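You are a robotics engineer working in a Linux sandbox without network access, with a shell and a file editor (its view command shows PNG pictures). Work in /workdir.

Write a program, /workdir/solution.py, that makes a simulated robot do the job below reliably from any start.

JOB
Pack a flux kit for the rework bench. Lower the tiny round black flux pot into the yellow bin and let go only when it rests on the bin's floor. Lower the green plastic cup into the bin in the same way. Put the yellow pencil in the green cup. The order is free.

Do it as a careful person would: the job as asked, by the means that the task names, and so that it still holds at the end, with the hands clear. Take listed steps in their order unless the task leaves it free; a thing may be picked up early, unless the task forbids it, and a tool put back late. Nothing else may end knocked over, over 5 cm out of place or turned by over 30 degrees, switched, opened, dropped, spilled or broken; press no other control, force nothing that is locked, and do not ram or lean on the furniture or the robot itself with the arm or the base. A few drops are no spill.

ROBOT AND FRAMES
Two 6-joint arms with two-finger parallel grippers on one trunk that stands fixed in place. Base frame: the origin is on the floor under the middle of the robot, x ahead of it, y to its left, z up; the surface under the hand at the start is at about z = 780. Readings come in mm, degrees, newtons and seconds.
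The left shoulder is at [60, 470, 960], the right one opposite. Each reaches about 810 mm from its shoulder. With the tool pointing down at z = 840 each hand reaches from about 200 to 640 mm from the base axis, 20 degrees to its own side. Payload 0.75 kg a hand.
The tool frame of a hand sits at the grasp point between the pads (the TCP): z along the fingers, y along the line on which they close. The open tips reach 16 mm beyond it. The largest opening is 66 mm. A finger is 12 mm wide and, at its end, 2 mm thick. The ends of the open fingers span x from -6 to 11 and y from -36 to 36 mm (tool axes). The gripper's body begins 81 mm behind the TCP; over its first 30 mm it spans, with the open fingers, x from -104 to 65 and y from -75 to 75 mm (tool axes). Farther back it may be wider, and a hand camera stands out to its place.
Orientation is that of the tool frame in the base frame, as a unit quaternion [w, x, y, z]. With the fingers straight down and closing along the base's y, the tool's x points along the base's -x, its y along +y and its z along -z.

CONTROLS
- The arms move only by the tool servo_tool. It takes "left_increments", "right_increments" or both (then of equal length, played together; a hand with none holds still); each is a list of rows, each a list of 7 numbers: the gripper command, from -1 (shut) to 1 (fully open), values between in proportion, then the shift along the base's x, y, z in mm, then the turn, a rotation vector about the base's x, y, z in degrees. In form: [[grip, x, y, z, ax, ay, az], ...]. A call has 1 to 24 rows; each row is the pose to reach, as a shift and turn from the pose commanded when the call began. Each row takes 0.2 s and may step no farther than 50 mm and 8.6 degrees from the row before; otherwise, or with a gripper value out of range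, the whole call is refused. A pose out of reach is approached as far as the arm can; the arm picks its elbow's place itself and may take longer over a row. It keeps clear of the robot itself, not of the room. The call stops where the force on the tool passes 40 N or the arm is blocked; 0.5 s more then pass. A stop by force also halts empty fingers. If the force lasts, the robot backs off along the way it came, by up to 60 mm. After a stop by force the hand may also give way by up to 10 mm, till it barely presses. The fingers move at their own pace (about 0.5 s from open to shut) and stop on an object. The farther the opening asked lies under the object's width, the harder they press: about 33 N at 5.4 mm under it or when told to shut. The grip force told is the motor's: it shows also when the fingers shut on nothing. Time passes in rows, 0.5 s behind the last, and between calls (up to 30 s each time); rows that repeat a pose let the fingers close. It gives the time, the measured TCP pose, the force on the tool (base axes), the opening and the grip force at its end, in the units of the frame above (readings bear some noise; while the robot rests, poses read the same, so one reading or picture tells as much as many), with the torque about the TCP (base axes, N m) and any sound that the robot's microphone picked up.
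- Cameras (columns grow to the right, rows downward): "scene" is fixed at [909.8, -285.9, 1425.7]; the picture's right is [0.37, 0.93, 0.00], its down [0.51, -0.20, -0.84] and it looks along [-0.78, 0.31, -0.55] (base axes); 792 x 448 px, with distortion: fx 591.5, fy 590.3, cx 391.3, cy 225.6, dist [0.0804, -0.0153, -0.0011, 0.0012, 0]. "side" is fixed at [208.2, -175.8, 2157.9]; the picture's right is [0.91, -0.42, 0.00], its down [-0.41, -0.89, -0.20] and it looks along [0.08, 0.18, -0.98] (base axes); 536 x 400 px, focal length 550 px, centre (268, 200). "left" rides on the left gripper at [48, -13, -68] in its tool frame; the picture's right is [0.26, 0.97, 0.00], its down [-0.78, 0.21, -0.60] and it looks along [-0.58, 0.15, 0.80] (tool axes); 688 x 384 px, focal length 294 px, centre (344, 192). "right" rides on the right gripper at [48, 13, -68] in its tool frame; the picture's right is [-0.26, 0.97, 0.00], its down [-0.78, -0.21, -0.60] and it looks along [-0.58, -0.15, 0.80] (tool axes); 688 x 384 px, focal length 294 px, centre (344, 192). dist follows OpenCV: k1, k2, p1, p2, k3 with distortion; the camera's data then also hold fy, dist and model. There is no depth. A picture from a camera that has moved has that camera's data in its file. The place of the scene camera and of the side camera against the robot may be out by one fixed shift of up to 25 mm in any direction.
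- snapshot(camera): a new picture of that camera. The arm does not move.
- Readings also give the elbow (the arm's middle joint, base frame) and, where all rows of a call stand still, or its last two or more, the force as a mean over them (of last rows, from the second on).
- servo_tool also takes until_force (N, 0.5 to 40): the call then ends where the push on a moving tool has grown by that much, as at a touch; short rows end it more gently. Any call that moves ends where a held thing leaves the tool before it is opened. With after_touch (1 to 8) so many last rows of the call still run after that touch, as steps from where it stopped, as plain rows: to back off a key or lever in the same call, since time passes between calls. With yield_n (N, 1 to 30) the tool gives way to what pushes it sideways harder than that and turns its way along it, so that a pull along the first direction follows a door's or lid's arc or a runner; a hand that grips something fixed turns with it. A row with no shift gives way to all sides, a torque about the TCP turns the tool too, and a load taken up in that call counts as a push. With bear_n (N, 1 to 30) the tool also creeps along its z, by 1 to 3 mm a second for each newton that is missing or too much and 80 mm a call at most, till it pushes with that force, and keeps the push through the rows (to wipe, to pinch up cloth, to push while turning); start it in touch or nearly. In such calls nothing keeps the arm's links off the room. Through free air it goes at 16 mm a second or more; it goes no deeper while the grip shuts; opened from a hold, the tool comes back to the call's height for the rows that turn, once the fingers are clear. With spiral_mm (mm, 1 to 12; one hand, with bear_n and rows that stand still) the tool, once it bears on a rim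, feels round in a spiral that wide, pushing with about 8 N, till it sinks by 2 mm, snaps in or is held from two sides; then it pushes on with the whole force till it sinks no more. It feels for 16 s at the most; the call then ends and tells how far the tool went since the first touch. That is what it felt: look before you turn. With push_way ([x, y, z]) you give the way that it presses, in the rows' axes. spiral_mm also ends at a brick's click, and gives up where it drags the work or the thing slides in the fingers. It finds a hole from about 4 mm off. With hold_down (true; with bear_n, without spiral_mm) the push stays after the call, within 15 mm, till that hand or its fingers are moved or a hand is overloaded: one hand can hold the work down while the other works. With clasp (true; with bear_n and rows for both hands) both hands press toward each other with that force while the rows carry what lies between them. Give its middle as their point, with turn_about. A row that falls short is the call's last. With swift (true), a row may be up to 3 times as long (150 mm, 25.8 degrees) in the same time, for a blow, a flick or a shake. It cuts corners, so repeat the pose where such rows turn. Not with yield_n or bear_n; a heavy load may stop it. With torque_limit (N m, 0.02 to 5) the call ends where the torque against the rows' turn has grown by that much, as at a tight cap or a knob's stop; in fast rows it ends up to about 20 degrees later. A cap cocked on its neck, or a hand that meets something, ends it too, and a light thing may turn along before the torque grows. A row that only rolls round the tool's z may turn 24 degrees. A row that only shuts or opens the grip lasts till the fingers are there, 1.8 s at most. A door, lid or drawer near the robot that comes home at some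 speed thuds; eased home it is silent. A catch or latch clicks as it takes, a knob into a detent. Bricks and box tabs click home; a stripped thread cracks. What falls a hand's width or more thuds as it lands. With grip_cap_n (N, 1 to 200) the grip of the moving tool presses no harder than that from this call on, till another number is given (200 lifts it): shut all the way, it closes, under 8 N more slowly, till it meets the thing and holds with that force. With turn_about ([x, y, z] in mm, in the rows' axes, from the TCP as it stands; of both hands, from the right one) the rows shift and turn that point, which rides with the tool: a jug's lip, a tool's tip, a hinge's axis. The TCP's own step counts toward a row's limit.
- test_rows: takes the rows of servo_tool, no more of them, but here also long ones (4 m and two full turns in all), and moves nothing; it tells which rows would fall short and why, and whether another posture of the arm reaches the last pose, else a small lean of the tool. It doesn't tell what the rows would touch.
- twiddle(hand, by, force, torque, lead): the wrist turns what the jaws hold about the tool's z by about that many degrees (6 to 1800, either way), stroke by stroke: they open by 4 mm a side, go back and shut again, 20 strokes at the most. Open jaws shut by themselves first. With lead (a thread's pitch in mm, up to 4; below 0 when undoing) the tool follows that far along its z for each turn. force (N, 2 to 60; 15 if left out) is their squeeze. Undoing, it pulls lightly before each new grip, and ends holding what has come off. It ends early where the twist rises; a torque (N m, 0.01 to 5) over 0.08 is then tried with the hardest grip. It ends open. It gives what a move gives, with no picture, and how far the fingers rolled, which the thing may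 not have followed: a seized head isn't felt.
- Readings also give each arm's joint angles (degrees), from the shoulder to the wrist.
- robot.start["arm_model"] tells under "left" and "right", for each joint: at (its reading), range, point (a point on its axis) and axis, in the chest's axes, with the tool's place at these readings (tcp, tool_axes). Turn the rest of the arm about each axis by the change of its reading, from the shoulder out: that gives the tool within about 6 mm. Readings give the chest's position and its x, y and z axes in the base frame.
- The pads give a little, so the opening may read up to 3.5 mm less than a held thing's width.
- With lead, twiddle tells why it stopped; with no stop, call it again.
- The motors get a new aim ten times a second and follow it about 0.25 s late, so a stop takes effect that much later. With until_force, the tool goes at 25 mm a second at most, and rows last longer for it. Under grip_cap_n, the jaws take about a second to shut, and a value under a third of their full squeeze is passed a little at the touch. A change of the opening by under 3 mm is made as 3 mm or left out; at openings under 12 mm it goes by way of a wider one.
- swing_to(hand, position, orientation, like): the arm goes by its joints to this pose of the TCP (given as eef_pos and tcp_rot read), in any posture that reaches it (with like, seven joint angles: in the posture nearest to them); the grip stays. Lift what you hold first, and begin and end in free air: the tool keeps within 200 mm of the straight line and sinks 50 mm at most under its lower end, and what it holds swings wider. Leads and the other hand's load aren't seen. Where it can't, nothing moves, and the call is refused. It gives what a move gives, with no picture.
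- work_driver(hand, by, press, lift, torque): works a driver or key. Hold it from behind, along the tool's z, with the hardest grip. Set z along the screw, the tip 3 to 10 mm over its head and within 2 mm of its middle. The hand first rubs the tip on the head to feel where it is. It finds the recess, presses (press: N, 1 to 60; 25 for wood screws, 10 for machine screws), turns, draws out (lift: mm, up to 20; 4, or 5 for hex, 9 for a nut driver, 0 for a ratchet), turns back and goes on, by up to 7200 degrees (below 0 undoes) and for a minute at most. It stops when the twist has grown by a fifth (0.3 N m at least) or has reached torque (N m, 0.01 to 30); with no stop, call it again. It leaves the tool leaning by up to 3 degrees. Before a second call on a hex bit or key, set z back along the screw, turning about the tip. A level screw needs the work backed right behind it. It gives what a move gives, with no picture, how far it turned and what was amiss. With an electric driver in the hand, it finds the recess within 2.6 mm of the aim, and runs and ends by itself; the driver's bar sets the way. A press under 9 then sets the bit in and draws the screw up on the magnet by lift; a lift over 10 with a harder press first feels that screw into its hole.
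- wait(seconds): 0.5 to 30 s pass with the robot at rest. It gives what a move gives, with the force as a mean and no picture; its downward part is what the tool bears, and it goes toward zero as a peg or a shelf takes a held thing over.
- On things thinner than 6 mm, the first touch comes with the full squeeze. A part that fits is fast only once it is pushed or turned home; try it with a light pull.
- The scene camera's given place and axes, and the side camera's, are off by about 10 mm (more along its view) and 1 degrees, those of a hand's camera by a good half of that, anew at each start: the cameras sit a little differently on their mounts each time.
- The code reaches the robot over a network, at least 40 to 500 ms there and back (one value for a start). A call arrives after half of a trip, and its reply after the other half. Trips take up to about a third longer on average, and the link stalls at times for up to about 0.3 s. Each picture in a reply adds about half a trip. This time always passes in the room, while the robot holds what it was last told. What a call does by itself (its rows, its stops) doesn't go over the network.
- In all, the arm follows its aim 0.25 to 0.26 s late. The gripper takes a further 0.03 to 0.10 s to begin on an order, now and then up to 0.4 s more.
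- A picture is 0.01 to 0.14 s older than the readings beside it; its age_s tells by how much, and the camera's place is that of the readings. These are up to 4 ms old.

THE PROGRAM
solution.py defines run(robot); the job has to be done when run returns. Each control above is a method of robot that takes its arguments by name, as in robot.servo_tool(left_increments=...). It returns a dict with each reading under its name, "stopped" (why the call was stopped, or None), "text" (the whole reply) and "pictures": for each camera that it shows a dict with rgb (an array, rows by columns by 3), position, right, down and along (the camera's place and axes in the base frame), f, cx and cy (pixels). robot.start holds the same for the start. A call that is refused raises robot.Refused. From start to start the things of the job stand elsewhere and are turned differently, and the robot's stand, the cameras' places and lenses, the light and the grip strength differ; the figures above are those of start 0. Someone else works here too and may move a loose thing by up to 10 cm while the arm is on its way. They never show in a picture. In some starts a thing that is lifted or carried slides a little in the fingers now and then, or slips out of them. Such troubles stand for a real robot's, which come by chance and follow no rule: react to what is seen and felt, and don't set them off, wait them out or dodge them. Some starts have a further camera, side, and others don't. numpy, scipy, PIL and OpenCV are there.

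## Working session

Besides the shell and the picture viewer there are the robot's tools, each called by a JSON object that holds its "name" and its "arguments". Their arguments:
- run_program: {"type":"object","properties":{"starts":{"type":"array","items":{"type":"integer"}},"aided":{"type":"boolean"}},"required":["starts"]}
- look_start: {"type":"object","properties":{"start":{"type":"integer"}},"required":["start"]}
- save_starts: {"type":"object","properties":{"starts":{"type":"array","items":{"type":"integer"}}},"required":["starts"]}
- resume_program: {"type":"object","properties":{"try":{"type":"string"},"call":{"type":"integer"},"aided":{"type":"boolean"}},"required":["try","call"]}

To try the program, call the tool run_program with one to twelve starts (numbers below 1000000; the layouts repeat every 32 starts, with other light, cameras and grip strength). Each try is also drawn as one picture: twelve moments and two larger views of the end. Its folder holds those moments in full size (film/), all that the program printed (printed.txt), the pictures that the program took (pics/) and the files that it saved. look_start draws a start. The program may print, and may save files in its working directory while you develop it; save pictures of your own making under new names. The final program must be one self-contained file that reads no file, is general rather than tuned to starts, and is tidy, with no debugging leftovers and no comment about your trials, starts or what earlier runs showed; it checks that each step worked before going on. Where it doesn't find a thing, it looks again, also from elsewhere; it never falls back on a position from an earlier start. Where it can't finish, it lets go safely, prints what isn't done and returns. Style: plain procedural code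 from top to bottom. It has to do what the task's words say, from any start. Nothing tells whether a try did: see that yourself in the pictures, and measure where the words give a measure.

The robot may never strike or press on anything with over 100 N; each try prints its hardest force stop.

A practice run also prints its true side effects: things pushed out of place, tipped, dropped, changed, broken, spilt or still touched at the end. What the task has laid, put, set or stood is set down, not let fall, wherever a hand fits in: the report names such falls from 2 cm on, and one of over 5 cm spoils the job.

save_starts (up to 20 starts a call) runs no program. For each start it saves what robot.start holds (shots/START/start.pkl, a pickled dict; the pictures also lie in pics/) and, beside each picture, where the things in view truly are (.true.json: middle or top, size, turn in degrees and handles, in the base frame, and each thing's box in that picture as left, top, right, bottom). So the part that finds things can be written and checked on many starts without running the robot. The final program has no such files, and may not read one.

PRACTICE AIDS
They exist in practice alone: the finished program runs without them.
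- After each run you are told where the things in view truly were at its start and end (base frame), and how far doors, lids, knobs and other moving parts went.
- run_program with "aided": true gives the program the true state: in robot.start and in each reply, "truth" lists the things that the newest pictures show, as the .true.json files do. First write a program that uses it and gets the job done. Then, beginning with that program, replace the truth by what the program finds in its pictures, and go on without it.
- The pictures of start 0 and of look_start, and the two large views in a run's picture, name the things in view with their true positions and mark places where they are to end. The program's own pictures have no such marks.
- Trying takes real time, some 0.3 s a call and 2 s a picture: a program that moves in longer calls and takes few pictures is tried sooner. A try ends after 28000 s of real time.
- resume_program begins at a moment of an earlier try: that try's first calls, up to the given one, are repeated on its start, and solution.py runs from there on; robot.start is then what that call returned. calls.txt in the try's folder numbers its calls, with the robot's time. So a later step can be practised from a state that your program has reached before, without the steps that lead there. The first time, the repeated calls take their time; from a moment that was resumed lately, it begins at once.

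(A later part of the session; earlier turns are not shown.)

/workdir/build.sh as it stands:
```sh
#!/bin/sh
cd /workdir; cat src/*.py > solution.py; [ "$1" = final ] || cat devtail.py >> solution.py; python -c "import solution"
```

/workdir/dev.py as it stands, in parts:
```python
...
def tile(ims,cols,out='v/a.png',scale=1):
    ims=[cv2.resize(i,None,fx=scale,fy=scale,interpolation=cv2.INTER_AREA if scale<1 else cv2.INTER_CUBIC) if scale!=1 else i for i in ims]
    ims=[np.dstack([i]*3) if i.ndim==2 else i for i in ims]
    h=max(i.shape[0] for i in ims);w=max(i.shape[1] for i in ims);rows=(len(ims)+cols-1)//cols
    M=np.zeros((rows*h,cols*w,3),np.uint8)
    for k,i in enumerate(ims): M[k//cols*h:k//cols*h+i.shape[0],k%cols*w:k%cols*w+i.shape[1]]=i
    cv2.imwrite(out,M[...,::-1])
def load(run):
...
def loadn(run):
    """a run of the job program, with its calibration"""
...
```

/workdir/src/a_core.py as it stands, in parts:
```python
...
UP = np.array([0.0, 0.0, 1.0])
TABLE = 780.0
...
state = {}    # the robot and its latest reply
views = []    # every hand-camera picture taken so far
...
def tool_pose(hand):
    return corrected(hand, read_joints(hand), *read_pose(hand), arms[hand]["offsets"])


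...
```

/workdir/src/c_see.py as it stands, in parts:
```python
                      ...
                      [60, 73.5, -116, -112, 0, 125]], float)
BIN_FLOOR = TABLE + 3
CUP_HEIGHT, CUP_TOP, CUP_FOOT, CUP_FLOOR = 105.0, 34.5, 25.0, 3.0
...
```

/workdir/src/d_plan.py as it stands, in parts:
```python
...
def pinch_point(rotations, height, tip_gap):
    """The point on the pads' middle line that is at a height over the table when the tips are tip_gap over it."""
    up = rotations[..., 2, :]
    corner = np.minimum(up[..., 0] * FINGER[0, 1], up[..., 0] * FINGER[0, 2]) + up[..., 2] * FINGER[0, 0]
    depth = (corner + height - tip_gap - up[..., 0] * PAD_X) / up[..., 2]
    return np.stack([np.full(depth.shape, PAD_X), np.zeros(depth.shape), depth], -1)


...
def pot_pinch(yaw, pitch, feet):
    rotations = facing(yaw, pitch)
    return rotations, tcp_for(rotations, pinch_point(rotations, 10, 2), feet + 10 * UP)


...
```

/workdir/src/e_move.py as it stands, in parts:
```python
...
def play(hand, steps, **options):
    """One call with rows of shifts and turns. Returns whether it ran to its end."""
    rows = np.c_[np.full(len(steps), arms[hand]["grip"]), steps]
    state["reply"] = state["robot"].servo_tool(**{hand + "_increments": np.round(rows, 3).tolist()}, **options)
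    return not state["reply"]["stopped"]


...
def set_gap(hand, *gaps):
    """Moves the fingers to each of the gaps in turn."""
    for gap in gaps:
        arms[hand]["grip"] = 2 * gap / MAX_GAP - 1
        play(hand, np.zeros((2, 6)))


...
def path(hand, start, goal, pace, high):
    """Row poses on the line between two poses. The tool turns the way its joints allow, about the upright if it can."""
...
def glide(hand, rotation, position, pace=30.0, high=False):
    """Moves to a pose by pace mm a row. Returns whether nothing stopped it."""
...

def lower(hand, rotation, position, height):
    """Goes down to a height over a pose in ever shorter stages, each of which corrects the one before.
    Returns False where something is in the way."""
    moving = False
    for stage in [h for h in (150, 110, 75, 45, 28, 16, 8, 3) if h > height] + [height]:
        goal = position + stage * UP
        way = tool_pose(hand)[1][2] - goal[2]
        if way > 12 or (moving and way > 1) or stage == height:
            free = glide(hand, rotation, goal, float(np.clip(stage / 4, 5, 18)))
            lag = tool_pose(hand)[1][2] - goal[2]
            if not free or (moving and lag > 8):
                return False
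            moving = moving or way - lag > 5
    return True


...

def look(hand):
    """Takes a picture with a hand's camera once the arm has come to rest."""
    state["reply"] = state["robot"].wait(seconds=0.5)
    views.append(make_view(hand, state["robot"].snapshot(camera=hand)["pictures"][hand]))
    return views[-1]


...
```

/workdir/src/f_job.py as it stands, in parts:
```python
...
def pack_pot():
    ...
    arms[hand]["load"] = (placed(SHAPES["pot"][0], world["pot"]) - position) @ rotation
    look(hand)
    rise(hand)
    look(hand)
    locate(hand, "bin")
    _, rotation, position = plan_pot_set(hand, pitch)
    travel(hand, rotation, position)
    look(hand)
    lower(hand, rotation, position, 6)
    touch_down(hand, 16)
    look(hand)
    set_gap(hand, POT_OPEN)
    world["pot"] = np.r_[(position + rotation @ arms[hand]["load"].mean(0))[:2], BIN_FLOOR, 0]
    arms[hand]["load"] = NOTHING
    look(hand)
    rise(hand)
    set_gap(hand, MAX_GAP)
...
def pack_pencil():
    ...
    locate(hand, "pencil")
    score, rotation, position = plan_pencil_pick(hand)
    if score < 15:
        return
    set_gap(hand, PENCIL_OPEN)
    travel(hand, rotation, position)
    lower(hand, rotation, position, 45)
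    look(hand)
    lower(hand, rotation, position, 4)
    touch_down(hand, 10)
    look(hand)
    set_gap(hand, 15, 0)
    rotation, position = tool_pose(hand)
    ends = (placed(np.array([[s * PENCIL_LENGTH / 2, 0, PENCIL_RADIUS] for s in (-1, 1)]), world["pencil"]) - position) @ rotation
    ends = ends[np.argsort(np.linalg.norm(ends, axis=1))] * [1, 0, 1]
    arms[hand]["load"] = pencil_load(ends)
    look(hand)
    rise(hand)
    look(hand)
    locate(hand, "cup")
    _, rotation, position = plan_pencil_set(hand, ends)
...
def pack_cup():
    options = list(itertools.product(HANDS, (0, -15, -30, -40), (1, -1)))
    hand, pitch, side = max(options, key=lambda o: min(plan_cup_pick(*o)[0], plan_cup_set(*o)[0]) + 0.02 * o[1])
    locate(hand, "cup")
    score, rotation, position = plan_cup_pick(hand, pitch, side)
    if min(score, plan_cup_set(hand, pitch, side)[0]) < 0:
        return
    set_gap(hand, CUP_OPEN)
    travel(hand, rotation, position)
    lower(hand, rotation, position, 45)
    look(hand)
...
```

View /workdir/runs/007_start1/film.png

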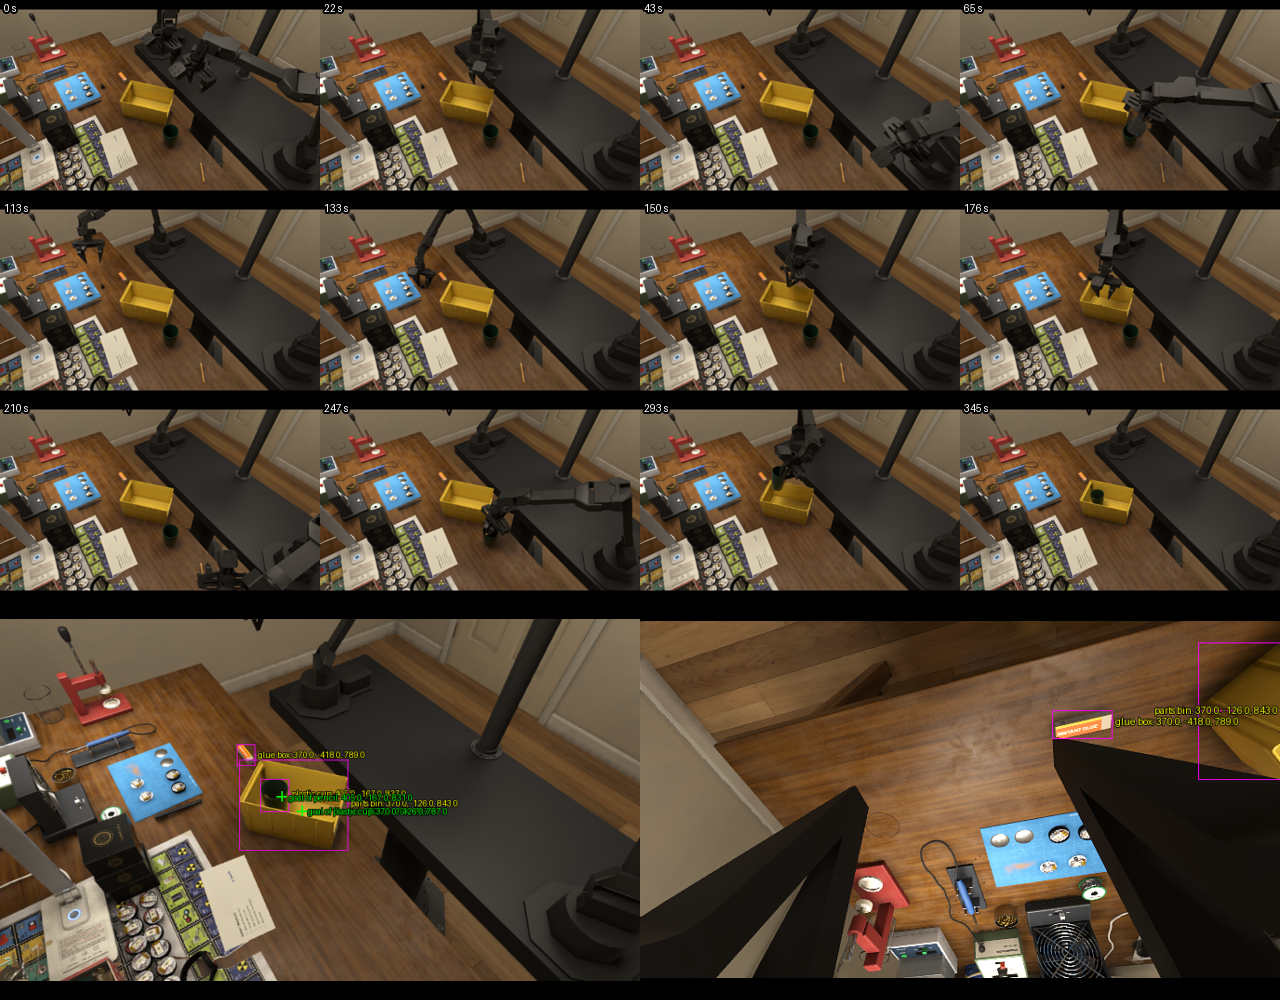

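```bash
cd /workdir && cat > tr.py <<'EOF'
# truth changes over a run (aided)
from dev import *
L=pickle.load(open('/workdir/runs/'+sys.argv[1]+'/log.pkl','rb'))
last={}
for k,(name,kw,d) in enumerate(L):
    if isinstance(d,str) or not d.get('truth'): continue
    T=d['truth'];T=T['things'] if isinstance(T,dict) else T
    out=[]
    for t in T:
        if t['name'] in('parts bin','flux pot','plastic cup','pencil','glue box'):
            v=(tuple(int(x) for x in t['centre']),int(t['yaw']),t['tilt'])
            if last.get(t['name'])!=v: out.append(f"{t['name'].split()[-1]} {v}")
            last[t['name']]=v
    if out: print(k,name,'; '.join(out))
EOF
python tr.py 007_start1; echo; python tr.py 007_start2; python tl.py 007_start2 57 | grep -v look; python - <<'EOF'
import sys; sys.path.insert(0,'/workdir')
from dev import *
loadn('007_start1')
ims=[]
for k in range(18,48):
    im=views[k]['rgb'].copy();cv2.putText(im,str(k),(5,30),0,1,(0,255,255),2);ims.append(im)
tile(ims,5,scale=0.55)
EOF
```

```text
0 start pot ((505, -410, 789), 106, 0); bin ((372, -121, 843), -140, 0); cup ((389, 97, 833), 180, 0); pencil ((355, 288, 784), -123, 0); box ((370, -418, 789), -90, 90)
77 servo_tool pot ((505, -410, 789), 105, 0)
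80 servo_tool pot ((503, -409, 938), 105, 2)
81 servo_tool pot ((506, -409, 960), 106, 0)
82 wait pot ((506, -409, 961), 106, 0)
84 servo_tool pot ((400, -219, 978), -166, 21)
85 servo_tool pot ((357, -126, 966), -125, 35)
86 wait pot ((357, -126, 965), -125, 35)
88 servo_tool pot ((387, -106, 939), 147, 14)
89 servo_tool pot ((409, -99, 943), 102, 2)
92 servo_tool pot ((406, -97, 918), 103, 2)
93 servo_tool pot ((406, -97, 872), 103, 1)
94 servo_tool pot ((408, -99, 836), 103, 1)
95 servo_tool pot ((408, -99, 821), 103, 1)
96 servo_tool pot ((408, -98, 808), 103, 1)
97 servo_tool pot ((405, -97, 800), 103, 1)
98 servo_tool pot ((407, -99, 798), 103, 1)
99 servo_tool pot ((407, -99, 794), 103, 1)
100 servo_tool pot ((407, -99, 793), 103, 1)
101 servo_tool pot ((408, -98, 793), 103, 1)
103 wait pot ((408, -97, 793), 103, 1)
105 servo_tool pot ((409, -98, 793), 103, 0); bin ((373, -122, 843), -140, 0)
108 servo_tool pot ((405, -102, 793), 104, 0); bin ((370, -126, 843), -140, 0)
139 servo_tool pencil ((356, 287, 784), -123, 1)
142 servo_tool pencil ((355, 288, 937), -123, 2)
143 wait pencil ((355, 288, 938), -123, 2)
145 servo_tool pencil ((366, 113, 987), -179, 66)
146 wait pencil ((366, 113, 987), -180, 66)
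148 servo_tool pencil ((390, 96, 977), -178, 67)
149 wait pencil ((391, 95, 977), -178, 67)
151 servo_tool pencil ((393, 96, 947), -178, 67)
152 servo_tool pencil ((393, 98, 908), -178, 66)
153 servo_tool pencil ((394, 98, 878), -178, 66)
154 wait pencil ((394, 98, 877), -178, 66)
156 servo_tool pencil ((394, 97, 861), -179, 67)
157 servo_tool pencil ((392, 97, 848), -178, 66)
158 servo_tool pencil ((391, 95, 842), -178, 66)
159 servo_tool pencil ((393, 96, 837), -178, 66)
160 servo_tool pencil ((392, 96, 833), -178, 66)
161 wait pencil ((392, 96, 832), -178, 66)
163 servo_tool pencil ((390, 96, 820), -180, 61)
186 servo_tool pencil ((390, 96, 820), -180, 62)
187 servo_tool cup ((392, 97, 836), -178, 7); pencil ((396, 92, 823), -160, 72)
190 servo_tool cup ((394, 101, 991), -176, 7); pencil ((397, 98, 979), -153, 72)
191 wait cup ((394, 101, 994), -176, 7); pencil ((397, 98, 981), -153, 72)
193 servo_tool cup ((394, -156, 996), 113, 11); pencil ((397, -158, 983), 139, 84)
194 wait cup ((394, -157, 996), 112, 11); pencil ((397, -159, 983), 139, 84)
196 servo_tool cup ((393, -163, 950), 111, 9); pencil ((396, -165, 938), 135, 82)
197 servo_tool cup ((392, -161, 929), 111, 8); pencil ((394, -163, 916), 130, 79)
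198 servo_tool cup ((392, -161, 927), 111, 8); pencil ((394, -163, 914), 130, 79)
199 servo_tool cup ((392, -161, 924), 111, 8); pencil ((395, -162, 911), 130, 79)
200 servo_tool cup ((393, -161, 922), 111, 8); pencil ((395, -162, 909), 130, 79)
201 servo_tool cup ((392, -161, 920), 111, 8); pencil ((395, -162, 907), 130, 79)
202 servo_tool cup ((393, -161, 917), 111, 9); pencil ((395, -162, 904), 130, 79)
203 servo_tool cup ((393, -161, 915), 111, 9); pencil ((395, -162, 902), 130, 79)
204 servo_tool cup ((393, -161, 913), 111, 9); pencil ((395, -162, 900), 130, 79)
205 servo_tool cup ((393, -161, 909), 111, 9); pencil ((395, -162, 896), 130, 79)
206 servo_tool cup ((393, -161, 907), 111, 9); pencil ((395, -162, 894), 130, 79)
207 servo_tool cup ((393, -161, 905), 111, 9); pencil ((395, -162, 892), 130, 79)
208 wait pencil ((395, -163, 892), 130, 79)
210 servo_tool cup ((405, -167, 837), 115, 0); pencil ((405, -168, 824), 141, 87)

0 start pot ((331, -246, 789), 135, 0); bin ((366, -83, 843), 107, 0); cup ((406, 77, 833), -1, 0); pencil ((378, 248, 784), -94, 0); box ((370, -418, 789), -90, 90)
78 servo_tool pot ((331, -247, 789), 136, 0)
81 servo_tool pot ((328, -248, 945), 136, 3)
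82 wait pot ((328, -248, 946), 136, 3)
84 servo_tool pot ((346, -101, 972), 163, 36)
85 wait pot ((347, -100, 972), 163, 36)
87 servo_tool pot ((356, -107, 963), 74, 24)
88 servo_tool pot ((367, -116, 940), -15, 12)
89 servo_tool pot ((372, -126, 962), -84, 3)
90 wait pot ((373, -126, 963), -84, 3)
92 servo_tool pot ((377, -124, 947), -85, 1)
93 servo_tool pot ((375, -125, 902), -85, 0)
94 servo_tool pot ((375, -127, 867), -85, 1)
95 servo_tool pot ((377, -126, 837), -85, 0)
96 servo_tool pot ((377, -128, 819), -84, 1)
97 servo_tool pot ((376, -128, 809), -84, 1)
98 servo_tool pot ((373, -129, 797), -85, 1)
99 servo_tool pot ((375, -127, 797), -85, 1)
100 servo_tool pot ((376, -126, 796), -85, 0)
101 servo_tool pot ((376, -126, 794), -84, 0)
102 servo_tool pot ((376, -126, 793), -84, 0)
103 servo_tool pot ((376, -125, 793), -84, 0)
104 wait pot ((377, -125, 793), -84, 0)
106 servo_tool pot ((368, -129, 793), -85, 0); bin ((357, -87, 843), 106, 0)
109 servo_tool pot ((368, -129, 793), -86, 0)
141 servo_tool pencil ((380, 248, 784), -93, 0)
144 servo_tool pencil ((380, 248, 944), -93, 2)
145 wait pencil ((381, 247, 945), -93, 2)
147 servo_tool pencil ((382, 91, 983), -180, 64)
148 wait pencil ((381, 91, 983), 180, 64)
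150 servo_tool pencil ((404, 79, 972), 165, 65)
151 wait pencil ((405, 78, 973), 165, 65)
153 servo_tool pencil ((410, 73, 947), 167, 66)
154 servo_tool pencil ((408, 77, 905), 166, 66)
155 servo_tool pencil ((410, 77, 875), 166, 66)
156 wait pencil ((410, 77, 874), 166, 66)
158 servo_tool pencil ((409, 77, 859), 167, 66)
159 servo_tool pencil ((408, 77, 847), 165, 66)
160 servo_tool pencil ((409, 76, 838), 165, 66)
161 servo_tool pencil ((408, 76, 833), 166, 66)
162 servo_tool pencil ((406, 76, 831), 166, 66)
163 wait pencil ((406, 76, 830), 166, 65)
165 servo_tool pencil ((407, 77, 820), 166, 54)
189 servo_tool cup ((407, 76, 834), -3, 3); pencil ((408, 76, 821), 162, 57)
190 wait pencil ((408, 76, 821), 162, 58)
192 servo_tool cup ((401, 67, 990), -3, 3); pencil ((403, 66, 977), 165, 57)
193 servo_tool cup ((400, 68, 1001), -2, 3); pencil ((402, 68, 988), 164, 57)
194 wait cup ((400, 68, 1002), -2, 3); pencil ((402, 68, 989), 164, 58)
196 servo_tool cup ((413, -77, 1017), -12, 4); pencil ((415, -76, 1004), 152, 58)
197 wait cup ((413, -78, 1017), -12, 5); pencil ((414, -77, 1004), 152, 59)
199 servo_tool cup ((414, -81, 1004), -13, 4); pencil ((416, -81, 991), 152, 58)
200 servo_tool cup ((415, -81, 966), -13, 5); pencil ((417, -81, 953), 151, 59)
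201 servo_tool cup ((415, -81, 963), -13, 5); pencil ((417, -81, 950), 151, 59)
202 servo_tool cup ((415, -80, 960), -13, 5); pencil ((417, -80, 947), 151, 59)
203 servo_tool cup ((415, -80, 957), -13, 5); pencil ((417, -80, 944), 151, 59)
204 servo_tool cup ((415, -81, 955), -13, 5); pencil ((417, -80, 942), 151, 59)
205 servo_tool cup ((415, -81, 952), -13, 5); pencil ((417, -80, 940), 151, 59)
206 servo_tool cup ((415, -81, 949), -13, 5); pencil ((417, -81, 936), 151, 59)
207 servo_tool cup ((415, -80, 948), -13, 5); pencil ((417, -80, 935), 151, 59)
208 servo_tool cup ((415, -81, 945), -13, 5); pencil ((417, -81, 932), 151, 59)
209 servo_tool cup ((415, -81, 941), -13, 5); pencil ((417, -81, 928), 151, 59)
210 servo_tool cup ((415, -81, 939), -13, 5); pencil ((417, -81, 926), 151, 59)
211 wait cup ((415, -81, 938), -13, 5)
213 servo_tool cup ((416, -89, 837), -11, 0); pencil ((413, -93, 824), 130, 92)
57 calibrate [] -> 772  cpu 30
57 find ['bin'] -> [368.0, -82.2, 780.0, 106.5] 
57 find ['cup'] -> [408.7, 76.1, 780.0, 0.0] 
57 find ['pot'] -> [335.1, -245.0, 780.0, 0.0] 
57 find ['pencil'] -> [381.5, 253.5, 780.0, -93.9] 
57 pack_pot [] -> None 
 57 locate ['right', 'pot'] -> True 
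  57 travel at [228, 558, 1102] [0, -1, -1] 
  58 travel at [350, -265, 972] [-75, 14, -1] 
  61 find ['pot'] -> [334.6, -245.3, 780.0, 0.0] 
 61 set_gap [46.0] gap 46.1 at [352.1, -263.5, 971.8] 
 62 travel at [331, -247, 966] [150, -22, 1] 
 64 lower h=45 err [-1.8, 0.9, 0.6] rot [-0.1, 0.1, 0.4] F [3, 2, 7] ->True
 70 lower h=0 err [-0.4, 0.2, -0.2] rot [-0.1, 0.1, 0.1] F [4, 2, 6] ->True
 77 set_gap [28, 0] gap 19.1 at [334.9, -244.8, 799.7] 
 84 locate ['right', 'bin'] -> True 
  84 travel at [345, -99, 982] [-179, 15, -1] 
  87 find ['bin'] -> [368.7, -83.6, 780.0, 109.6] 
 87 travel at [375, -123, 974] [-70, -22, 1] 
 92 lower h=6 err [-1.1, -0.7, -1.0] rot [-0.2, 0.3, -0.0] F [-9, -12, 4] ->True
 100 touch_down 4 steps at [378.9, -121.4, 804.5] F [-8, -10, 11] ->True
 106 set_gap [46.0] gap 46.1 at [380.9, -120.8, 804.5] 
 111 set_gap [66.0] gap 65.9 at [382.1, -118.9, 972.1] 
 112 locate ['right', 'pot'] -> True 
  112 travel at [357, -129, 959] [165, 13, 3] 
  116 find ['pot'] -> [370.0, -128.0, 783.0, 0.0] 
116 pack_pencil [] -> None 
 116 locate ['left', 'pencil'] -> True 
  116 travel at [228, -562, 1098] [0, 1, 0] 
  118 travel at [392, 280, 969] [90, 14, 1] 
  121 find ['pencil'] -> [381.0, 251.4, 780.0, -93.7] 
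 121 set_gap [34.0] gap 33.8 at [393.6, 278.9, 969.0] 
 122 travel at [380, 291, 964] [-93, -51, -2] 
 124 lower h=45 err [-2.6, -0.4, -0.6] rot [-0.0, 0.4, -0.3] F [-2, 2, 5] ->True
 130 lower h=4 err [0.4, 0.6, 0.7] rot [-0.0, -0.1, 0.0] F [-12, 2, 7] ->True
 134 touch_down 4 steps at [384.9, 290.1, 798.0] F [-12, 9, 23] ->True
 140 set_gap [15, 0] gap 11.5 at [387.2, 289.5, 798.1] stopped in row 1 (left hand): the force on the tool passed its limit at 40 N (the readings are from after the stop); the commanded pose is now the measured one
 147 locate ['left', 'cup'] -> True 
  147 travel at [390, 90, 1028] [178, 14, 1] 
  150 find ['cup'] -> [408.1, 76.4, 780.0, 0.0] 
 150 travel at [412, 76, 1018] [165, 15, 0] 
 153 lower h=45 err [1.7, 0.3, -0.4] rot [0.0, 0.2, 0.3] F [4, -3, 6] ->True
 158 lower h=0 err [-1.8, -0.8, 1.0] rot [-0.1, 0.3, -0.1] F [0, -3, 4] ->True
 165 set_gap [14] gap 14.0 at [414.2, 74.7, 875.6] 
 170 set_gap [66.0] gap 65.9 at [415.6, 73.4, 969.7] 
171 pack_cup [] -> None 
 171 locate ['right', 'cup'] -> True 
  171 travel at [226, 563, 1099] [0, 1, 0] 
  173 travel at [321, 13, 992] [45, -14, 0] 
  176 find ['cup'] -> [412.0, 81.1, 780.0, 0.0] 
 176 set_gap [36.0] gap 36.0 at [322.3, 15.0, 992.7] 
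 177 travel at [378, 90, 958] [73, -29, -5] 
 178 lower h=45 err [2.2, 2.6, 7.3] rot [0.7, -0.6, 0.3] F [3, 6, 7] ->True
 181 lower h=0 err [-0.5, 0.3, -1.2] rot [-0.1, -0.1, 0.2] F [4, 7, 5] ->True
 188 set_gap [14, 0] gap 5.4 at [379.6, 92.5, 876.5] 
 196 travel at [388, -58, 1057] [64, -31, -6] 
 199 lower h=8 err [-0.6, -1.7, 114.0] rot [0.9, -0.7, -0.4] F [2, 1, 8] ->False
 201 touch_down 10 steps at [390.3, -61.1, 979.6] F [2, 3, 7] ->False
 213 set_gap [26] gap 26.3 at [390.0, -61.2, 978.2] 
 216 set_gap [66.0] gap 65.9 at [389.7, -61.3, 977.6] 
 217 locate ['right', 'cup'] -> True 
  217 travel at [401, -90, 953] [-180, 13, 2] 
  220 find ['cup'] -> [420.1, -89.4, 783.0, 0.0] 
220 travel at [226, -561, 1098] [0, 0, 0] 
```

View /workdir/v/a.png

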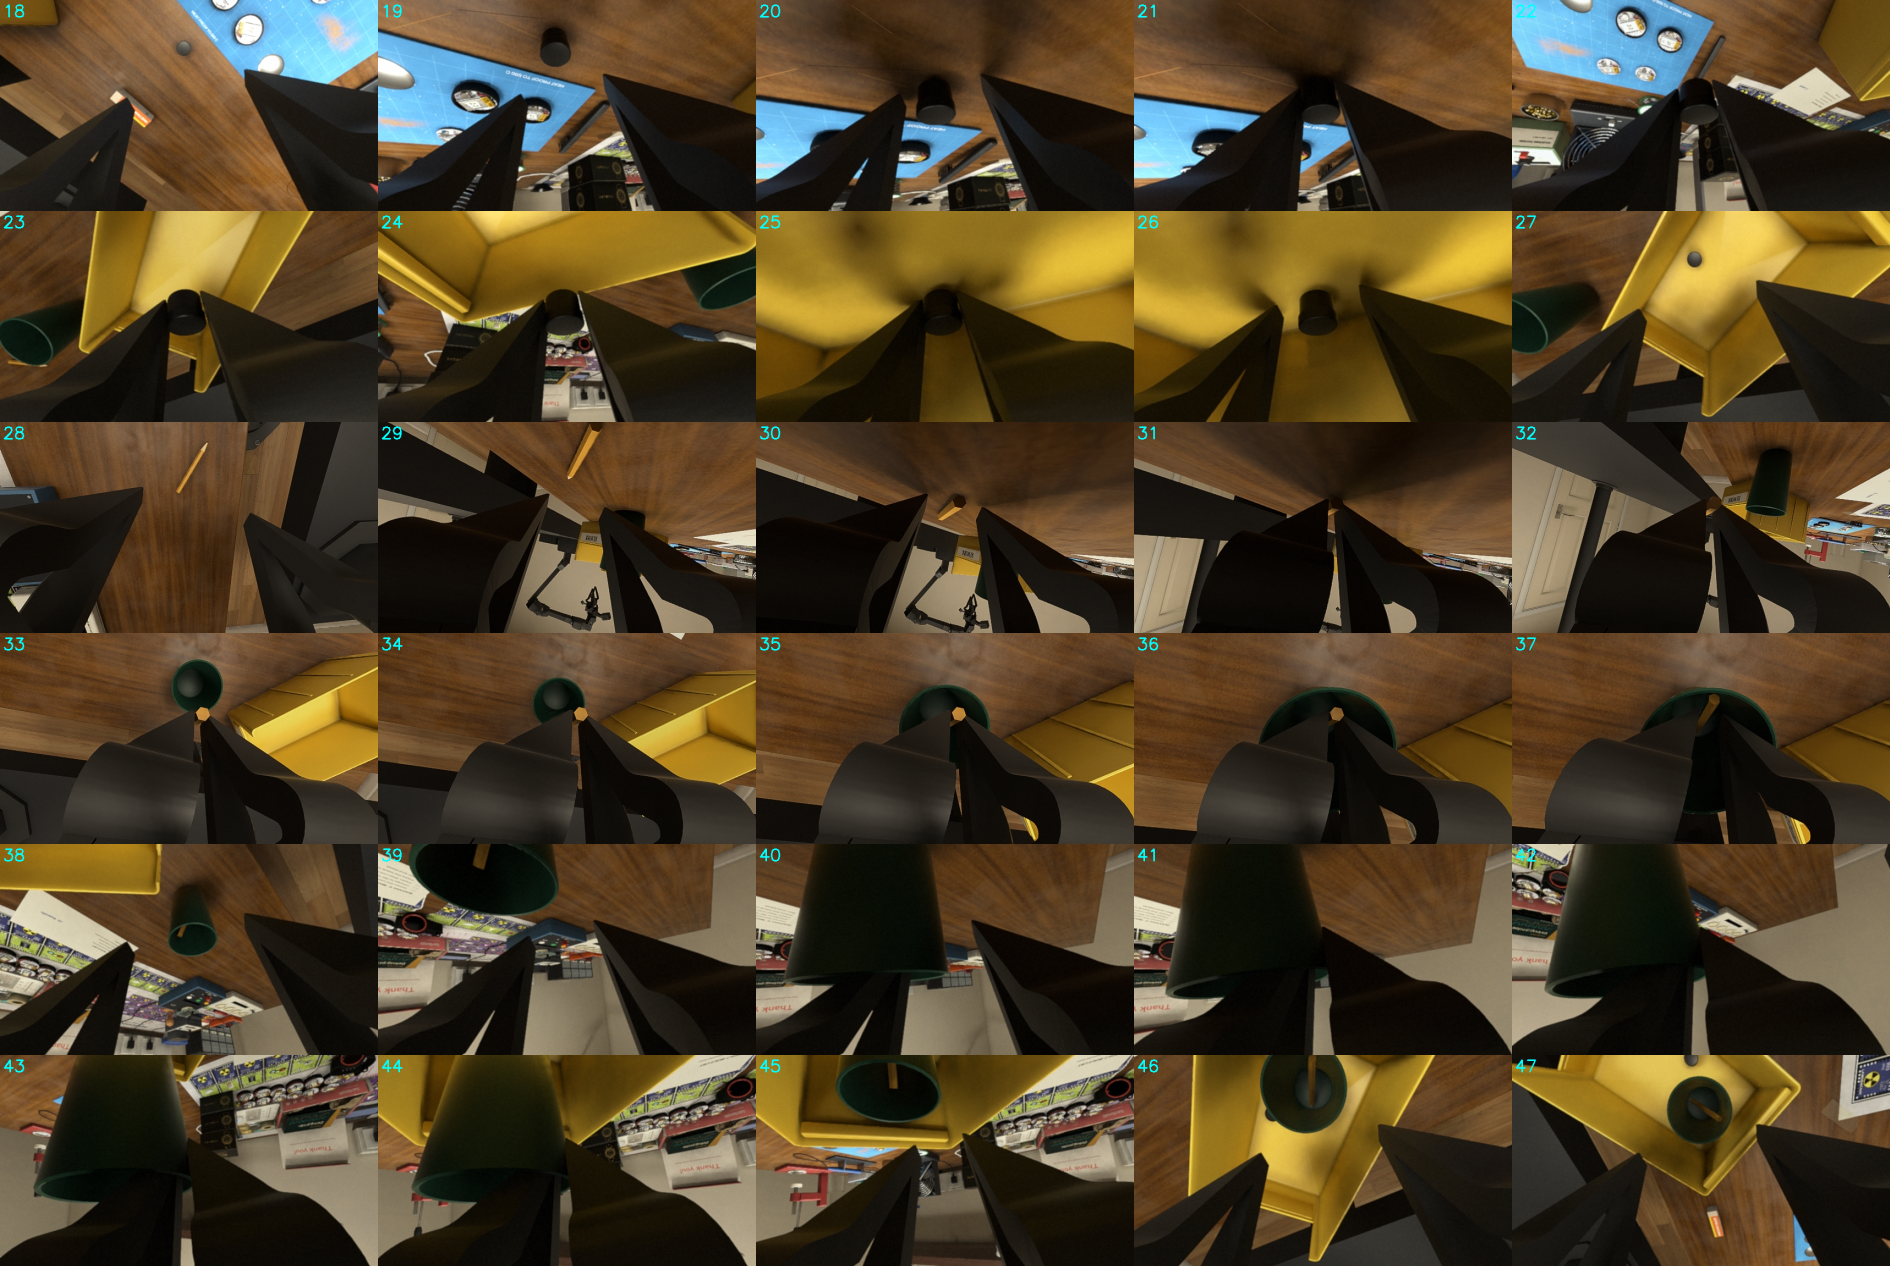

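```bash
cd /workdir && mkdir -p bak && cp -r src bak/src_007 && python - <<'EOF'
p='/workdir/src/e_move.py';s=open(p).read()
a=s.index('def lower(');b=s.index('def look(')
s=s[:a]+'''def upward_force(hand):
    return state["reply"][hand + "_contact_force"][2]


def lower(hand, rotation, position, height):
    """Goes down to a height over a pose in ever shorter stages, each of which corrects the one before.
    Returns False where something is in the way."""
    for stage in [h for h in (150, 125, 100, 80, 60, 45, 30, 18, 10, 4) if h > height + 2] + [height] * 3:
        goal = position + stage * UP
        if tool_pose(hand)[1][2] - goal[2] > (1.5 if stage < 15 else 5):
            free = glide(hand, rotation, goal, float(np.clip(stage / 4, 5, 15)))
            if not free or (tool_pose(hand)[1][2] - goal[2] > 3 and upward_force(hand) > 16):
                return False
    return True


def touch_down(hand, depth):
    """Sinks in small steps till something bears the hand, which then lags and feels a push, and eases off again."""
    top, force = tool_pose(hand)[1][2], upward_force(hand)
    for steps in range(1, int(depth / 1.5) + 3):
        if not play(hand, [[0, 0, -1.5, 0, 0, 0]]):
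            break
        lag = 1.5 * steps - (top - tool_pose(hand)[1][2])
        if lag > 1 and upward_force(hand) - force + lag > 5.5:
            play(hand, [[0, 0, lag + 4, 0, 0, 0]])
            return True
    return False


'''+s[b:]
open(p,'w').write(s)
p='/workdir/src/d_plan.py';s=open(p).read()
s=s.replace("pinch_point(rotations, 10, 2), feet + 10 * UP","pinch_point(rotations, 11, 5), feet + 11 * UP")
open(p,'w').write(s)
p='/workdir/src/c_see.py';s=open(p).read()
s=s.replace("BIN_FLOOR = TABLE + 3","BIN_FLOOR = TABLE + 4")
open(p,'w').write(s)
p='/workdir/src/f_job.py';s=open(p).read()
s=s.replace('''    touch_down(hand, 10)
    look(hand)
    set_gap(hand, 15, 0)
''','''    look(hand)
    set_gap(hand, 15)
    touch_down(hand, 10)
    set_gap(hand, 0)
''').replace("+ 0.02 * o[1])","+ 0.1 * o[1])").replace("lower(hand, rotation, position, 6)","lower(hand, rotation, position, 4)")
open(p,'w').write(s)
EOF
./build.sh
```

```text
(no output)
```

{"name": "run_program", "arguments": {"starts": [3,4,5,6,7,9,10,11], "aided": true}}

```text
start 3: the program ran to its end; ended at 411 s after 240 calls; force stops 0; side effects: none; picture: runs/008_start3/film.png
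truly, at the start (base frame, mm): flux pot middle [320.0, -306.0, 789.0], turned 156.0 degrees; parts bin middle [415.0, -122.0, 843.0], turned 159.0 degrees; plastic cup middle [438.0, 100.0, 833.0], turned 49.0 degrees; pencil middle [303.0, 350.0, 784.0], turned 57.0 degrees; glue box middle [370.0, -418.0, 789.0], turned -90.0 degrees; test jig power switch middle [595.0, 391.0, 827.0], slid to 0.0 (shut 0.0, open 12.0)
truly, at the end (base frame, mm): flux pot middle [452.0, -144.0, 793.0], turned 15.0 degrees; parts bin middle [415.0, -122.0, 843.0], turned 159.0 degrees; plastic cup middle [449.0, -83.0, 837.0], turned 86.0 degrees; pencil middle [454.0, -95.0, 830.0], turned -68.0 degrees; glue box middle [370.0, -418.0, 789.0], turned -90.0 degrees
truly, parts that move: test jig power switch slides from 0 (shut) to 12 (open) mm: 0 at the start, 0 to 0 on the way, 0 at the end; top gift box lid turns from 0 (shut) to 150 (open) degrees: -0 at the start, -0 to -0 on the way, -0 at the end; bottom gift box lid turns from 0 (shut) to 150 (open) degrees: -0 at the start, -0 to -0 on the way, -0 at the end; test jig test button slides from 0 (shut) to 2 (open) mm: -0 at the start, -0 to -0 on the way, -0 at the end; test jig erase button slides from 0 (shut) to 2 (open) mm: -0 at the start, -0 to -0 on the way, -0 at the end; test jig flash button slides from 0 (shut) to 2 (open) mm: -0 at the start, -0 to -0 on the way, -0 at the end; test jig clamp turns from 0 (shut) to 100 (open) degrees: -0 at the start, -0 to -0 on the way, -0 at the end; charger power switch slides from 0 (shut) to 12 (open) mm: 0 at the start, 0 to 0 on the way, 0 at the end

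start 4: the program ran to its end; ended at 315 s after 233 calls; force stops 0; side effects: none; picture: runs/008_start4/film.png
truly, at the start (base frame, mm): flux pot middle [361.0, -214.0, 789.0], turned 133.0 degrees; parts bin middle [447.0, -23.0, 843.0], turned -88.0 degrees; plastic cup middle [404.0, 150.0, 833.0], turned -63.0 degrees; pencil middle [369.0, 305.0, 784.0], turned -54.0 degrees; glue box middle [420.0, -368.0, 789.0], turned -90.0 degrees
truly, at the end (base frame, mm): flux pot middle [423.0, 13.0, 793.0], turned 79.0 degrees; parts bin middle [435.0, -26.0, 843.0], turned -87.0 degrees; plastic cup middle [489.0, -27.0, 837.0], turned 0.0 degrees; pencil middle [487.0, -27.0, 824.0], turned -64.0 degrees; glue box middle [420.0, -368.0, 789.0], turned -90.0 degrees
truly, parts that move: top gift box lid turns from 0 (shut) to 150 (open) degrees: -0 at the start, -0 to -0 on the way, -0 at the end; bottom gift box lid turns from 0 (shut) to 150 (open) degrees: -0 at the start, -0 to -0 on the way, -0 at the end; test jig erase button slides from 0 (shut) to 2 (open) mm: -0 at the start, -0 to -0 on the way, -0 at the end; test jig test button slides from 0 (shut) to 2 (open) mm: -0 at the start, -0 to -0 on the way, -0 at the end; test jig flash button slides from 0 (shut) to 2 (open) mm: -0 at the start, -0 to -0 on the way, -0 at the end; test jig clamp turns from 0 (shut) to 100 (open) degrees: -0 at the start, -0 to -0 on the way, -0 at the end; test jig power switch slides from 0 (shut) to 12 (open) mm: 0 at the start, 0 to 0 on the way, 0 at the end; first part of the stud strap turns from -40 (shut) to 40 (open) degrees: -0.3 at the start, -0.3 to -0.3 on the way, -0.3 at the end

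start 5: the program ran to its end; ended at 352 s after 237 calls; force stops 0; side effects: none; picture: runs/008_start5/film.png
truly, at the start (base frame, mm): flux pot middle [456.0, -379.0, 789.0], turned -22.0 degrees; parts bin middle [355.0, -133.0, 843.0], turned -173.0 degrees; plastic cup middle [350.0, 90.0, 833.0], turned -20.0 degrees; pencil middle [256.0, 325.0, 784.0], turned 137.0 degrees; glue box middle [320.0, -418.0, 789.0], turned -90.0 degrees; build list middle [560.0, -7.0, 780.0], its own corners [[518.0, 105.0, 780.0], [489.0, -103.0, 780.0], [603.0, -119.0, 780.0], [632.0, 89.0, 780.0]], 100% lying open; antistatic brush middle [569.0, -325.0, 786.0], turned 0.0 degrees; top gift box lid middle [732.0, -195.0, 945.0], turned to -0.0 degrees (shut 0.0, open 150.0); circuit board middle [540.0, -400.0, 790.0], turned -90.0 degrees; open watch head middle [540.0, -400.0, 789.0], turned -90.0 degrees
truly, at the end (base frame, mm): flux pot middle [396.0, -133.0, 793.0], turned 19.0 degrees; parts bin middle [355.0, -133.0, 843.0], turned -173.0 degrees; plastic cup middle [350.0, -77.0, 837.0], turned 37.0 degrees; pencil middle [120.0, 180.0, 49.0], turned 30.0 degrees; glue box middle [320.0, -418.0, 789.0], turned -90.0 degrees; smudged case back middle [530.0, -568.0, 785.0], turned -90.0 degrees; case back middle [530.0, -520.0, 785.0], turned -90.0 degrees; circuit board middle [535.0, -455.0, 790.0], turned -55.0 degrees; open watch head middle [535.0, -455.0, 789.0], turned -90.0 degrees
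truly, parts that move: top gift box lid turns from 0 (shut) to 150 (open) degrees: -0 at the start, -0 to -0 on the way, -0 at the end; middle gift box lid turns from 0 (shut) to 150 (open) degrees: -0 at the start, -0 to -0 on the way, -0 at the end; bottom gift box lid turns from 0 (shut) to 150 (open) degrees: -0 at the start, -0 to -0 on the way, -0 at the end; first part of the holed strap turns from -40 (shut) to 40 (open) degrees: 0.3 at the start, 0.3 to 0.3 on the way, 0.3 at the end; charger power switch slides from 0 (shut) to 12 (open) mm: 0 at the start, 0 to 0 on the way, 0 at the end; test jig power switch slides from 0 (shut) to 12 (open) mm: 0 at the start, 0 to 0 on the way, 0 at the end; test jig test button slides from 0 (shut) to 2 (open) mm: -0 at the start, -0 to -0 on the way, -0 at the end; test jig erase button slides from 0 (shut) to 2 (open) mm: -0 at the start, -0 to -0 on the way, -0 at the end

start 6: the program ran to its end; ended at 290 s after 180 calls; force stops 0; side effects: none; picture: runs/008_start6/film.png
truly, at the start (base frame, mm): flux pot middle [313.0, -256.0, 789.0], turned -45.0 degrees; parts bin middle [304.0, -102.0, 843.0], turned -1.0 degrees; plastic cup middle [292.0, 91.0, 833.0], turned 44.0 degrees; pencil middle [250.0, 331.0, 784.0], turned 112.0 degrees; build list middle [560.0, -57.0, 780.0], its own corners [[518.0, 55.0, 780.0], [489.0, -153.0, 780.0], [603.0, -169.0, 780.0], [632.0, 39.0, 780.0]], 100% lying open; test jig power switch middle [545.0, 341.0, 827.0], slid to 0.0 (shut 0.0, open 12.0); test jig erase button middle [584.0, 291.0, 821.0], slid to -0.0 (shut 0.0, open 2.0)
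truly, at the end (base frame, mm): flux pot middle [343.0, -118.0, 793.0], turned -137.0 degrees; parts bin middle [304.0, -102.0, 843.0], turned -1.0 degrees; plastic cup middle [315.0, -59.0, 837.0], turned 113.0 degrees; pencil middle [250.0, 331.0, 784.0], turned 112.0 degrees; glue box middle [320.0, -468.0, 789.0], turned -90.0 degrees; charger power switch middle [537.0, 649.0, 817.0], slid to 0.0 (shut 0.0, open 12.0); case back middle [530.0, -570.0, 785.0], turned -90.0 degrees; smudged case back middle [530.0, -618.0, 785.0], turned -90.0 degrees; circuit board middle [535.0, -505.0, 790.0], turned -55.0 degrees; open watch head middle [535.0, -505.0, 789.0], turned -90.0 degrees
truly, parts that move: test jig power switch slides from 0 (shut) to 12 (open) mm: 0 at the start, 0 to 0 on the way, 0 at the end; test jig erase button slides from 0 (shut) to 2 (open) mm: -0 at the start, -0 to -0 on the way, -0 at the end; charger power switch slides from 0 (shut) to 12 (open) mm: 0 at the start, 0 to 0 on the way, 0 at the end; top gift box lid turns from 0 (shut) to 150 (open) degrees: -0 at the start, -0 to -0 on the way, -0 at the end; bottom gift box lid turns from 0 (shut) to 150 (open) degrees: -0 at the start, -0 to -0 on the way, -0 at the end; first part of the holed strap turns from -40 (shut) to 40 (open) degrees: 0.3 at the start, 0.3 to 0.3 on the way, 0.3 at the end; first part of the stud strap turns from -40 (shut) to 40 (open) degrees: -0.3 at the start, -0.3 to -0.3 on the way, -0.3 at the end; middle gift box lid turns from 0 (shut) to 150 (open) degrees: -0 at the start, -0 to -0 on the way, -0 at the end

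start 7: the program ran to its end; ended at 360 s after 243 calls; force stops 1, the hardest at 40 N; side effects: none; picture: runs/008_start7/film.png
truly, at the start (base frame, mm): flux pot middle [454.0, -302.0, 789.0], turned -141.0 degrees; parts bin middle [409.0, -85.0, 843.0], turned -8.0 degrees; plastic cup middle [358.0, 148.0, 833.0], turned -63.0 degrees; pencil middle [470.0, 269.0, 784.0], turned -128.0 degrees
truly, at the end (base frame, mm): flux pot middle [443.0, -105.0, 793.0], turned 71.0 degrees; parts bin middle [409.0, -85.0, 843.0], turned -8.0 degrees; plastic cup middle [428.0, -48.0, 837.0], turned -29.0 degrees; pencil middle [427.0, -47.0, 824.0], turned -112.0 degrees; glue box middle [370.0, -418.0, 789.0], turned -90.0 degrees
truly, parts that move: top gift box lid turns from 0 (shut) to 150 (open) degrees: -0 at the start, -0 to -0 on the way, -0 at the end; middle gift box lid turns from 0 (shut) to 150 (open) degrees: -0 at the start, -0 to -0 on the way, -0 at the end; bottom gift box lid turns from 0 (shut) to 150 (open) degrees: -0 at the start, -0 to -0 on the way, -0 at the end; test jig power switch slides from 0 (shut) to 12 (open) mm: 0 at the start, 0 to 0 on the way, 0 at the end; test jig test button slides from 0 (shut) to 2 (open) mm: -0 at the start, -0 to -0 on the way, -0 at the end; test jig erase button slides from 0 (shut) to 2 (open) mm: -0 at the start, -0 to -0 on the way, -0 at the end; test jig flash button slides from 0 (shut) to 2 (open) mm: -0 at the start, -0 to -0 on the way, -0 at the end; test jig clamp turns from 0 (shut) to 100 (open) degrees: -0 at the start, -0 to -0 on the way, -0 at the end

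start 9: the program ran to its end; ended at 406 s after 236 calls; force stops 0; side effects: none; picture: runs/008_start9/film.png
truly, at the start (base frame, mm): flux pot middle [336.0, -320.0, 789.0], turned -13.0 degrees; parts bin middle [372.0, -111.0, 843.0], turned 19.0 degrees; plastic cup middle [464.0, 248.0, 833.0], turned 65.0 degrees; pencil middle [321.0, 217.0, 784.0], turned -108.0 degrees; test jig power switch middle [595.0, 391.0, 827.0], slid to 0.0 (shut 0.0, open 12.0)
truly, at the end (base frame, mm): flux pot middle [416.0, -115.0, 793.0], turned -130.0 degrees; parts bin middle [372.0, -111.0, 843.0], turned 19.0 degrees; plastic cup middle [361.0, -138.0, 837.0], turned 92.0 degrees; pencil middle [362.0, -137.0, 824.0], turned -116.0 degrees; glue box middle [370.0, -418.0, 789.0], turned -90.0 degrees
truly, parts that move: test jig power switch slides from 0 (shut) to 12 (open) mm: 0 at the start, 0 to 0 on the way, 0 at the end; top gift box lid turns from 0 (shut) to 150 (open) degrees: -0 at the start, -0 to -0 on the way, -0 at the end; middle gift box lid turns from 0 (shut) to 150 (open) degrees: -0 at the start, -0 to -0 on the way, -0 at the end; bottom gift box lid turns from 0 (shut) to 150 (open) degrees: -0 at the start, -0 to -0 on the way, -0 at the end; test jig test button slides from 0 (shut) to 2 (open) mm: -0 at the start, -0 to -0 on the way, -0 at the end; test jig erase button slides from 0 (shut) to 2 (open) mm: -0 at the start, -0 to -0 on the way, -0 at the end; test jig clamp turns from 0 (shut) to 100 (open) degrees: -0 at the start, -0 to -0 on the way, -0 at the end; test jig flash button slides from 0 (shut) to 2 (open) mm: -0 at the start, -0 to -0 on the way, -0 at the end

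start 10: the program ran to its end; ended at 395 s after 247 calls; force stops 0; side effects: none; picture: runs/008_start10/film.png
truly, at the start (base frame, mm): flux pot middle [254.0, -275.0, 789.0], turned -112.0 degrees; parts bin middle [322.0, -91.0, 843.0], turned 75.0 degrees; plastic cup middle [324.0, 89.0, 833.0], turned 96.0 degrees; pencil middle [353.0, 262.0, 784.0], turned -145.0 degrees; glue box middle [320.0, -418.0, 789.0], turned -90.0 degrees; build list middle [560.0, -7.0, 780.0], its own corners [[518.0, 105.0, 780.0], [489.0, -103.0, 780.0], [603.0, -119.0, 780.0], [632.0, 89.0, 780.0]], 100% lying open; antistatic brush middle [569.0, -325.0, 786.0], turned 0.0 degrees; circuit board middle [540.0, -400.0, 790.0], turned -90.0 degrees; open watch head middle [540.0, -400.0, 789.0], turned -90.0 degrees; top gift box lid middle [732.0, -195.0, 945.0], turned to -0.0 degrees (shut 0.0, open 150.0)
truly, at the end (base frame, mm): flux pot middle [257.0, -355.0, 789.0], turned -109.0 degrees; parts bin middle [322.0, -91.0, 843.0], turned 75.0 degrees; plastic cup middle [370.0, -89.0, 837.0], turned 69.0 degrees; pencil middle [370.0, -90.0, 824.0], turned 43.0 degrees; glue box middle [320.0, -418.0, 789.0], turned -90.0 degrees; smudged case back middle [530.0, -568.0, 785.0], turned -90.0 degrees; case back middle [530.0, -520.0, 785.0], turned -90.0 degrees; circuit board middle [535.0, -455.0, 790.0], turned -55.0 degrees
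truly, parts that move: top gift box lid turns from 0 (shut) to 150 (open) degrees: -0 at the start, -0 to -0 on the way, -0 at the end; middle gift box lid turns from 0 (shut) to 150 (open) degrees: -0 at the start, -0 to -0 on the way, -0 at the end; bottom gift box lid turns from 0 (shut) to 150 (open) degrees: -0 at the start, -0 to -0 on the way, -0 at the end; first part of the holed strap turns from -40 (shut) to 40 (open) degrees: 0.3 at the start, 0.3 to 0.3 on the way, 0.3 at the end; test jig power switch slides from 0 (shut) to 12 (open) mm: 0 at the start, 0 to 0 on the way, 0 at the end; test jig test button slides from 0 (shut) to 2 (open) mm: -0 at the start, -0 to -0 on the way, -0 at the end; test jig erase button slides from 0 (shut) to 2 (open) mm: -0 at the start, -0 to -0 on the way, -0 at the end; test jig flash button slides from 0 (shut) to 2 (open) mm: -0 at the start, -0 to -0 on the way, -0 at the end

start 11: the program ran to its end; ended at 296 s after 186 calls; force stops 0; side effects: none; picture: runs/008_start11/film.png
truly, at the start (base frame, mm): flux pot middle [244.0, -286.0, 789.0], turned 100.0 degrees; parts bin middle [331.0, -31.0, 843.0], turned -83.0 degrees; plastic cup middle [351.0, 143.0, 833.0], turned 64.0 degrees; pencil middle [453.0, 235.0, 784.0], turned 42.0 degrees; test jig power switch middle [545.0, 391.0, 827.0], slid to 0.0 (shut 0.0, open 12.0); test jig erase button middle [584.0, 341.0, 821.0], slid to -0.0 (shut 0.0, open 2.0); build list middle [560.0, -7.0, 780.0], its own corners [[518.0, 105.0, 780.0], [489.0, -103.0, 780.0], [603.0, -119.0, 780.0], [632.0, 89.0, 780.0]], 100% lying open; test jig test button middle [584.0, 385.0, 821.0], slid to -0.0 (shut 0.0, open 2.0)
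truly, at the end (base frame, mm): flux pot middle [344.0, -72.0, 793.0], turned -143.0 degrees; parts bin middle [331.0, -31.0, 843.0], turned -83.0 degrees; plastic cup middle [375.0, -16.0, 837.0], turned 135.0 degrees; pencil middle [453.0, 235.0, 784.0], turned 42.0 degrees; glue box middle [320.0, -418.0, 789.0], turned -90.0 degrees; smudged case back middle [530.0, -568.0, 785.0], turned -90.0 degrees; case back middle [530.0, -520.0, 785.0], turned -90.0 degrees; circuit board middle [535.0, -455.0, 790.0], turned -55.0 degrees; open watch head middle [535.0, -455.0, 789.0], turned -90.0 degrees
truly, parts that move: test jig power switch slides from 0 (shut) to 12 (open) mm: 0 at the start, 0 to 0 on the way, 0 at the end; test jig erase button slides from 0 (shut) to 2 (open) mm: -0 at the start, -0 to -0 on the way, -0 at the end; test jig test button slides from 0 (shut) to 2 (open) mm: -0 at the start, -0 to -0 on the way, -0 at the end; bottom gift box lid turns from 0 (shut) to 150 (open) degrees: -0 at the start, -0 to -0 on the way, -0 at the end; top gift box lid turns from 0 (shut) to 150 (open) degrees: -0 at the start, -0 to -0 on the way, -0 at the end; first part of the holed strap turns from -40 (shut) to 40 (open) degrees: 0.3 at the start, 0.3 to 0.3 on the way, 0.3 at the end; middle gift box lid turns from 0 (shut) to 150 (open) degrees: -0 at the start, -0 to -0 on the way, -0 at the end; test jig flash button slides from 0 (shut) to 2 (open) mm: -0 at the start, -0 to -0 on the way, -0 at the end
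```

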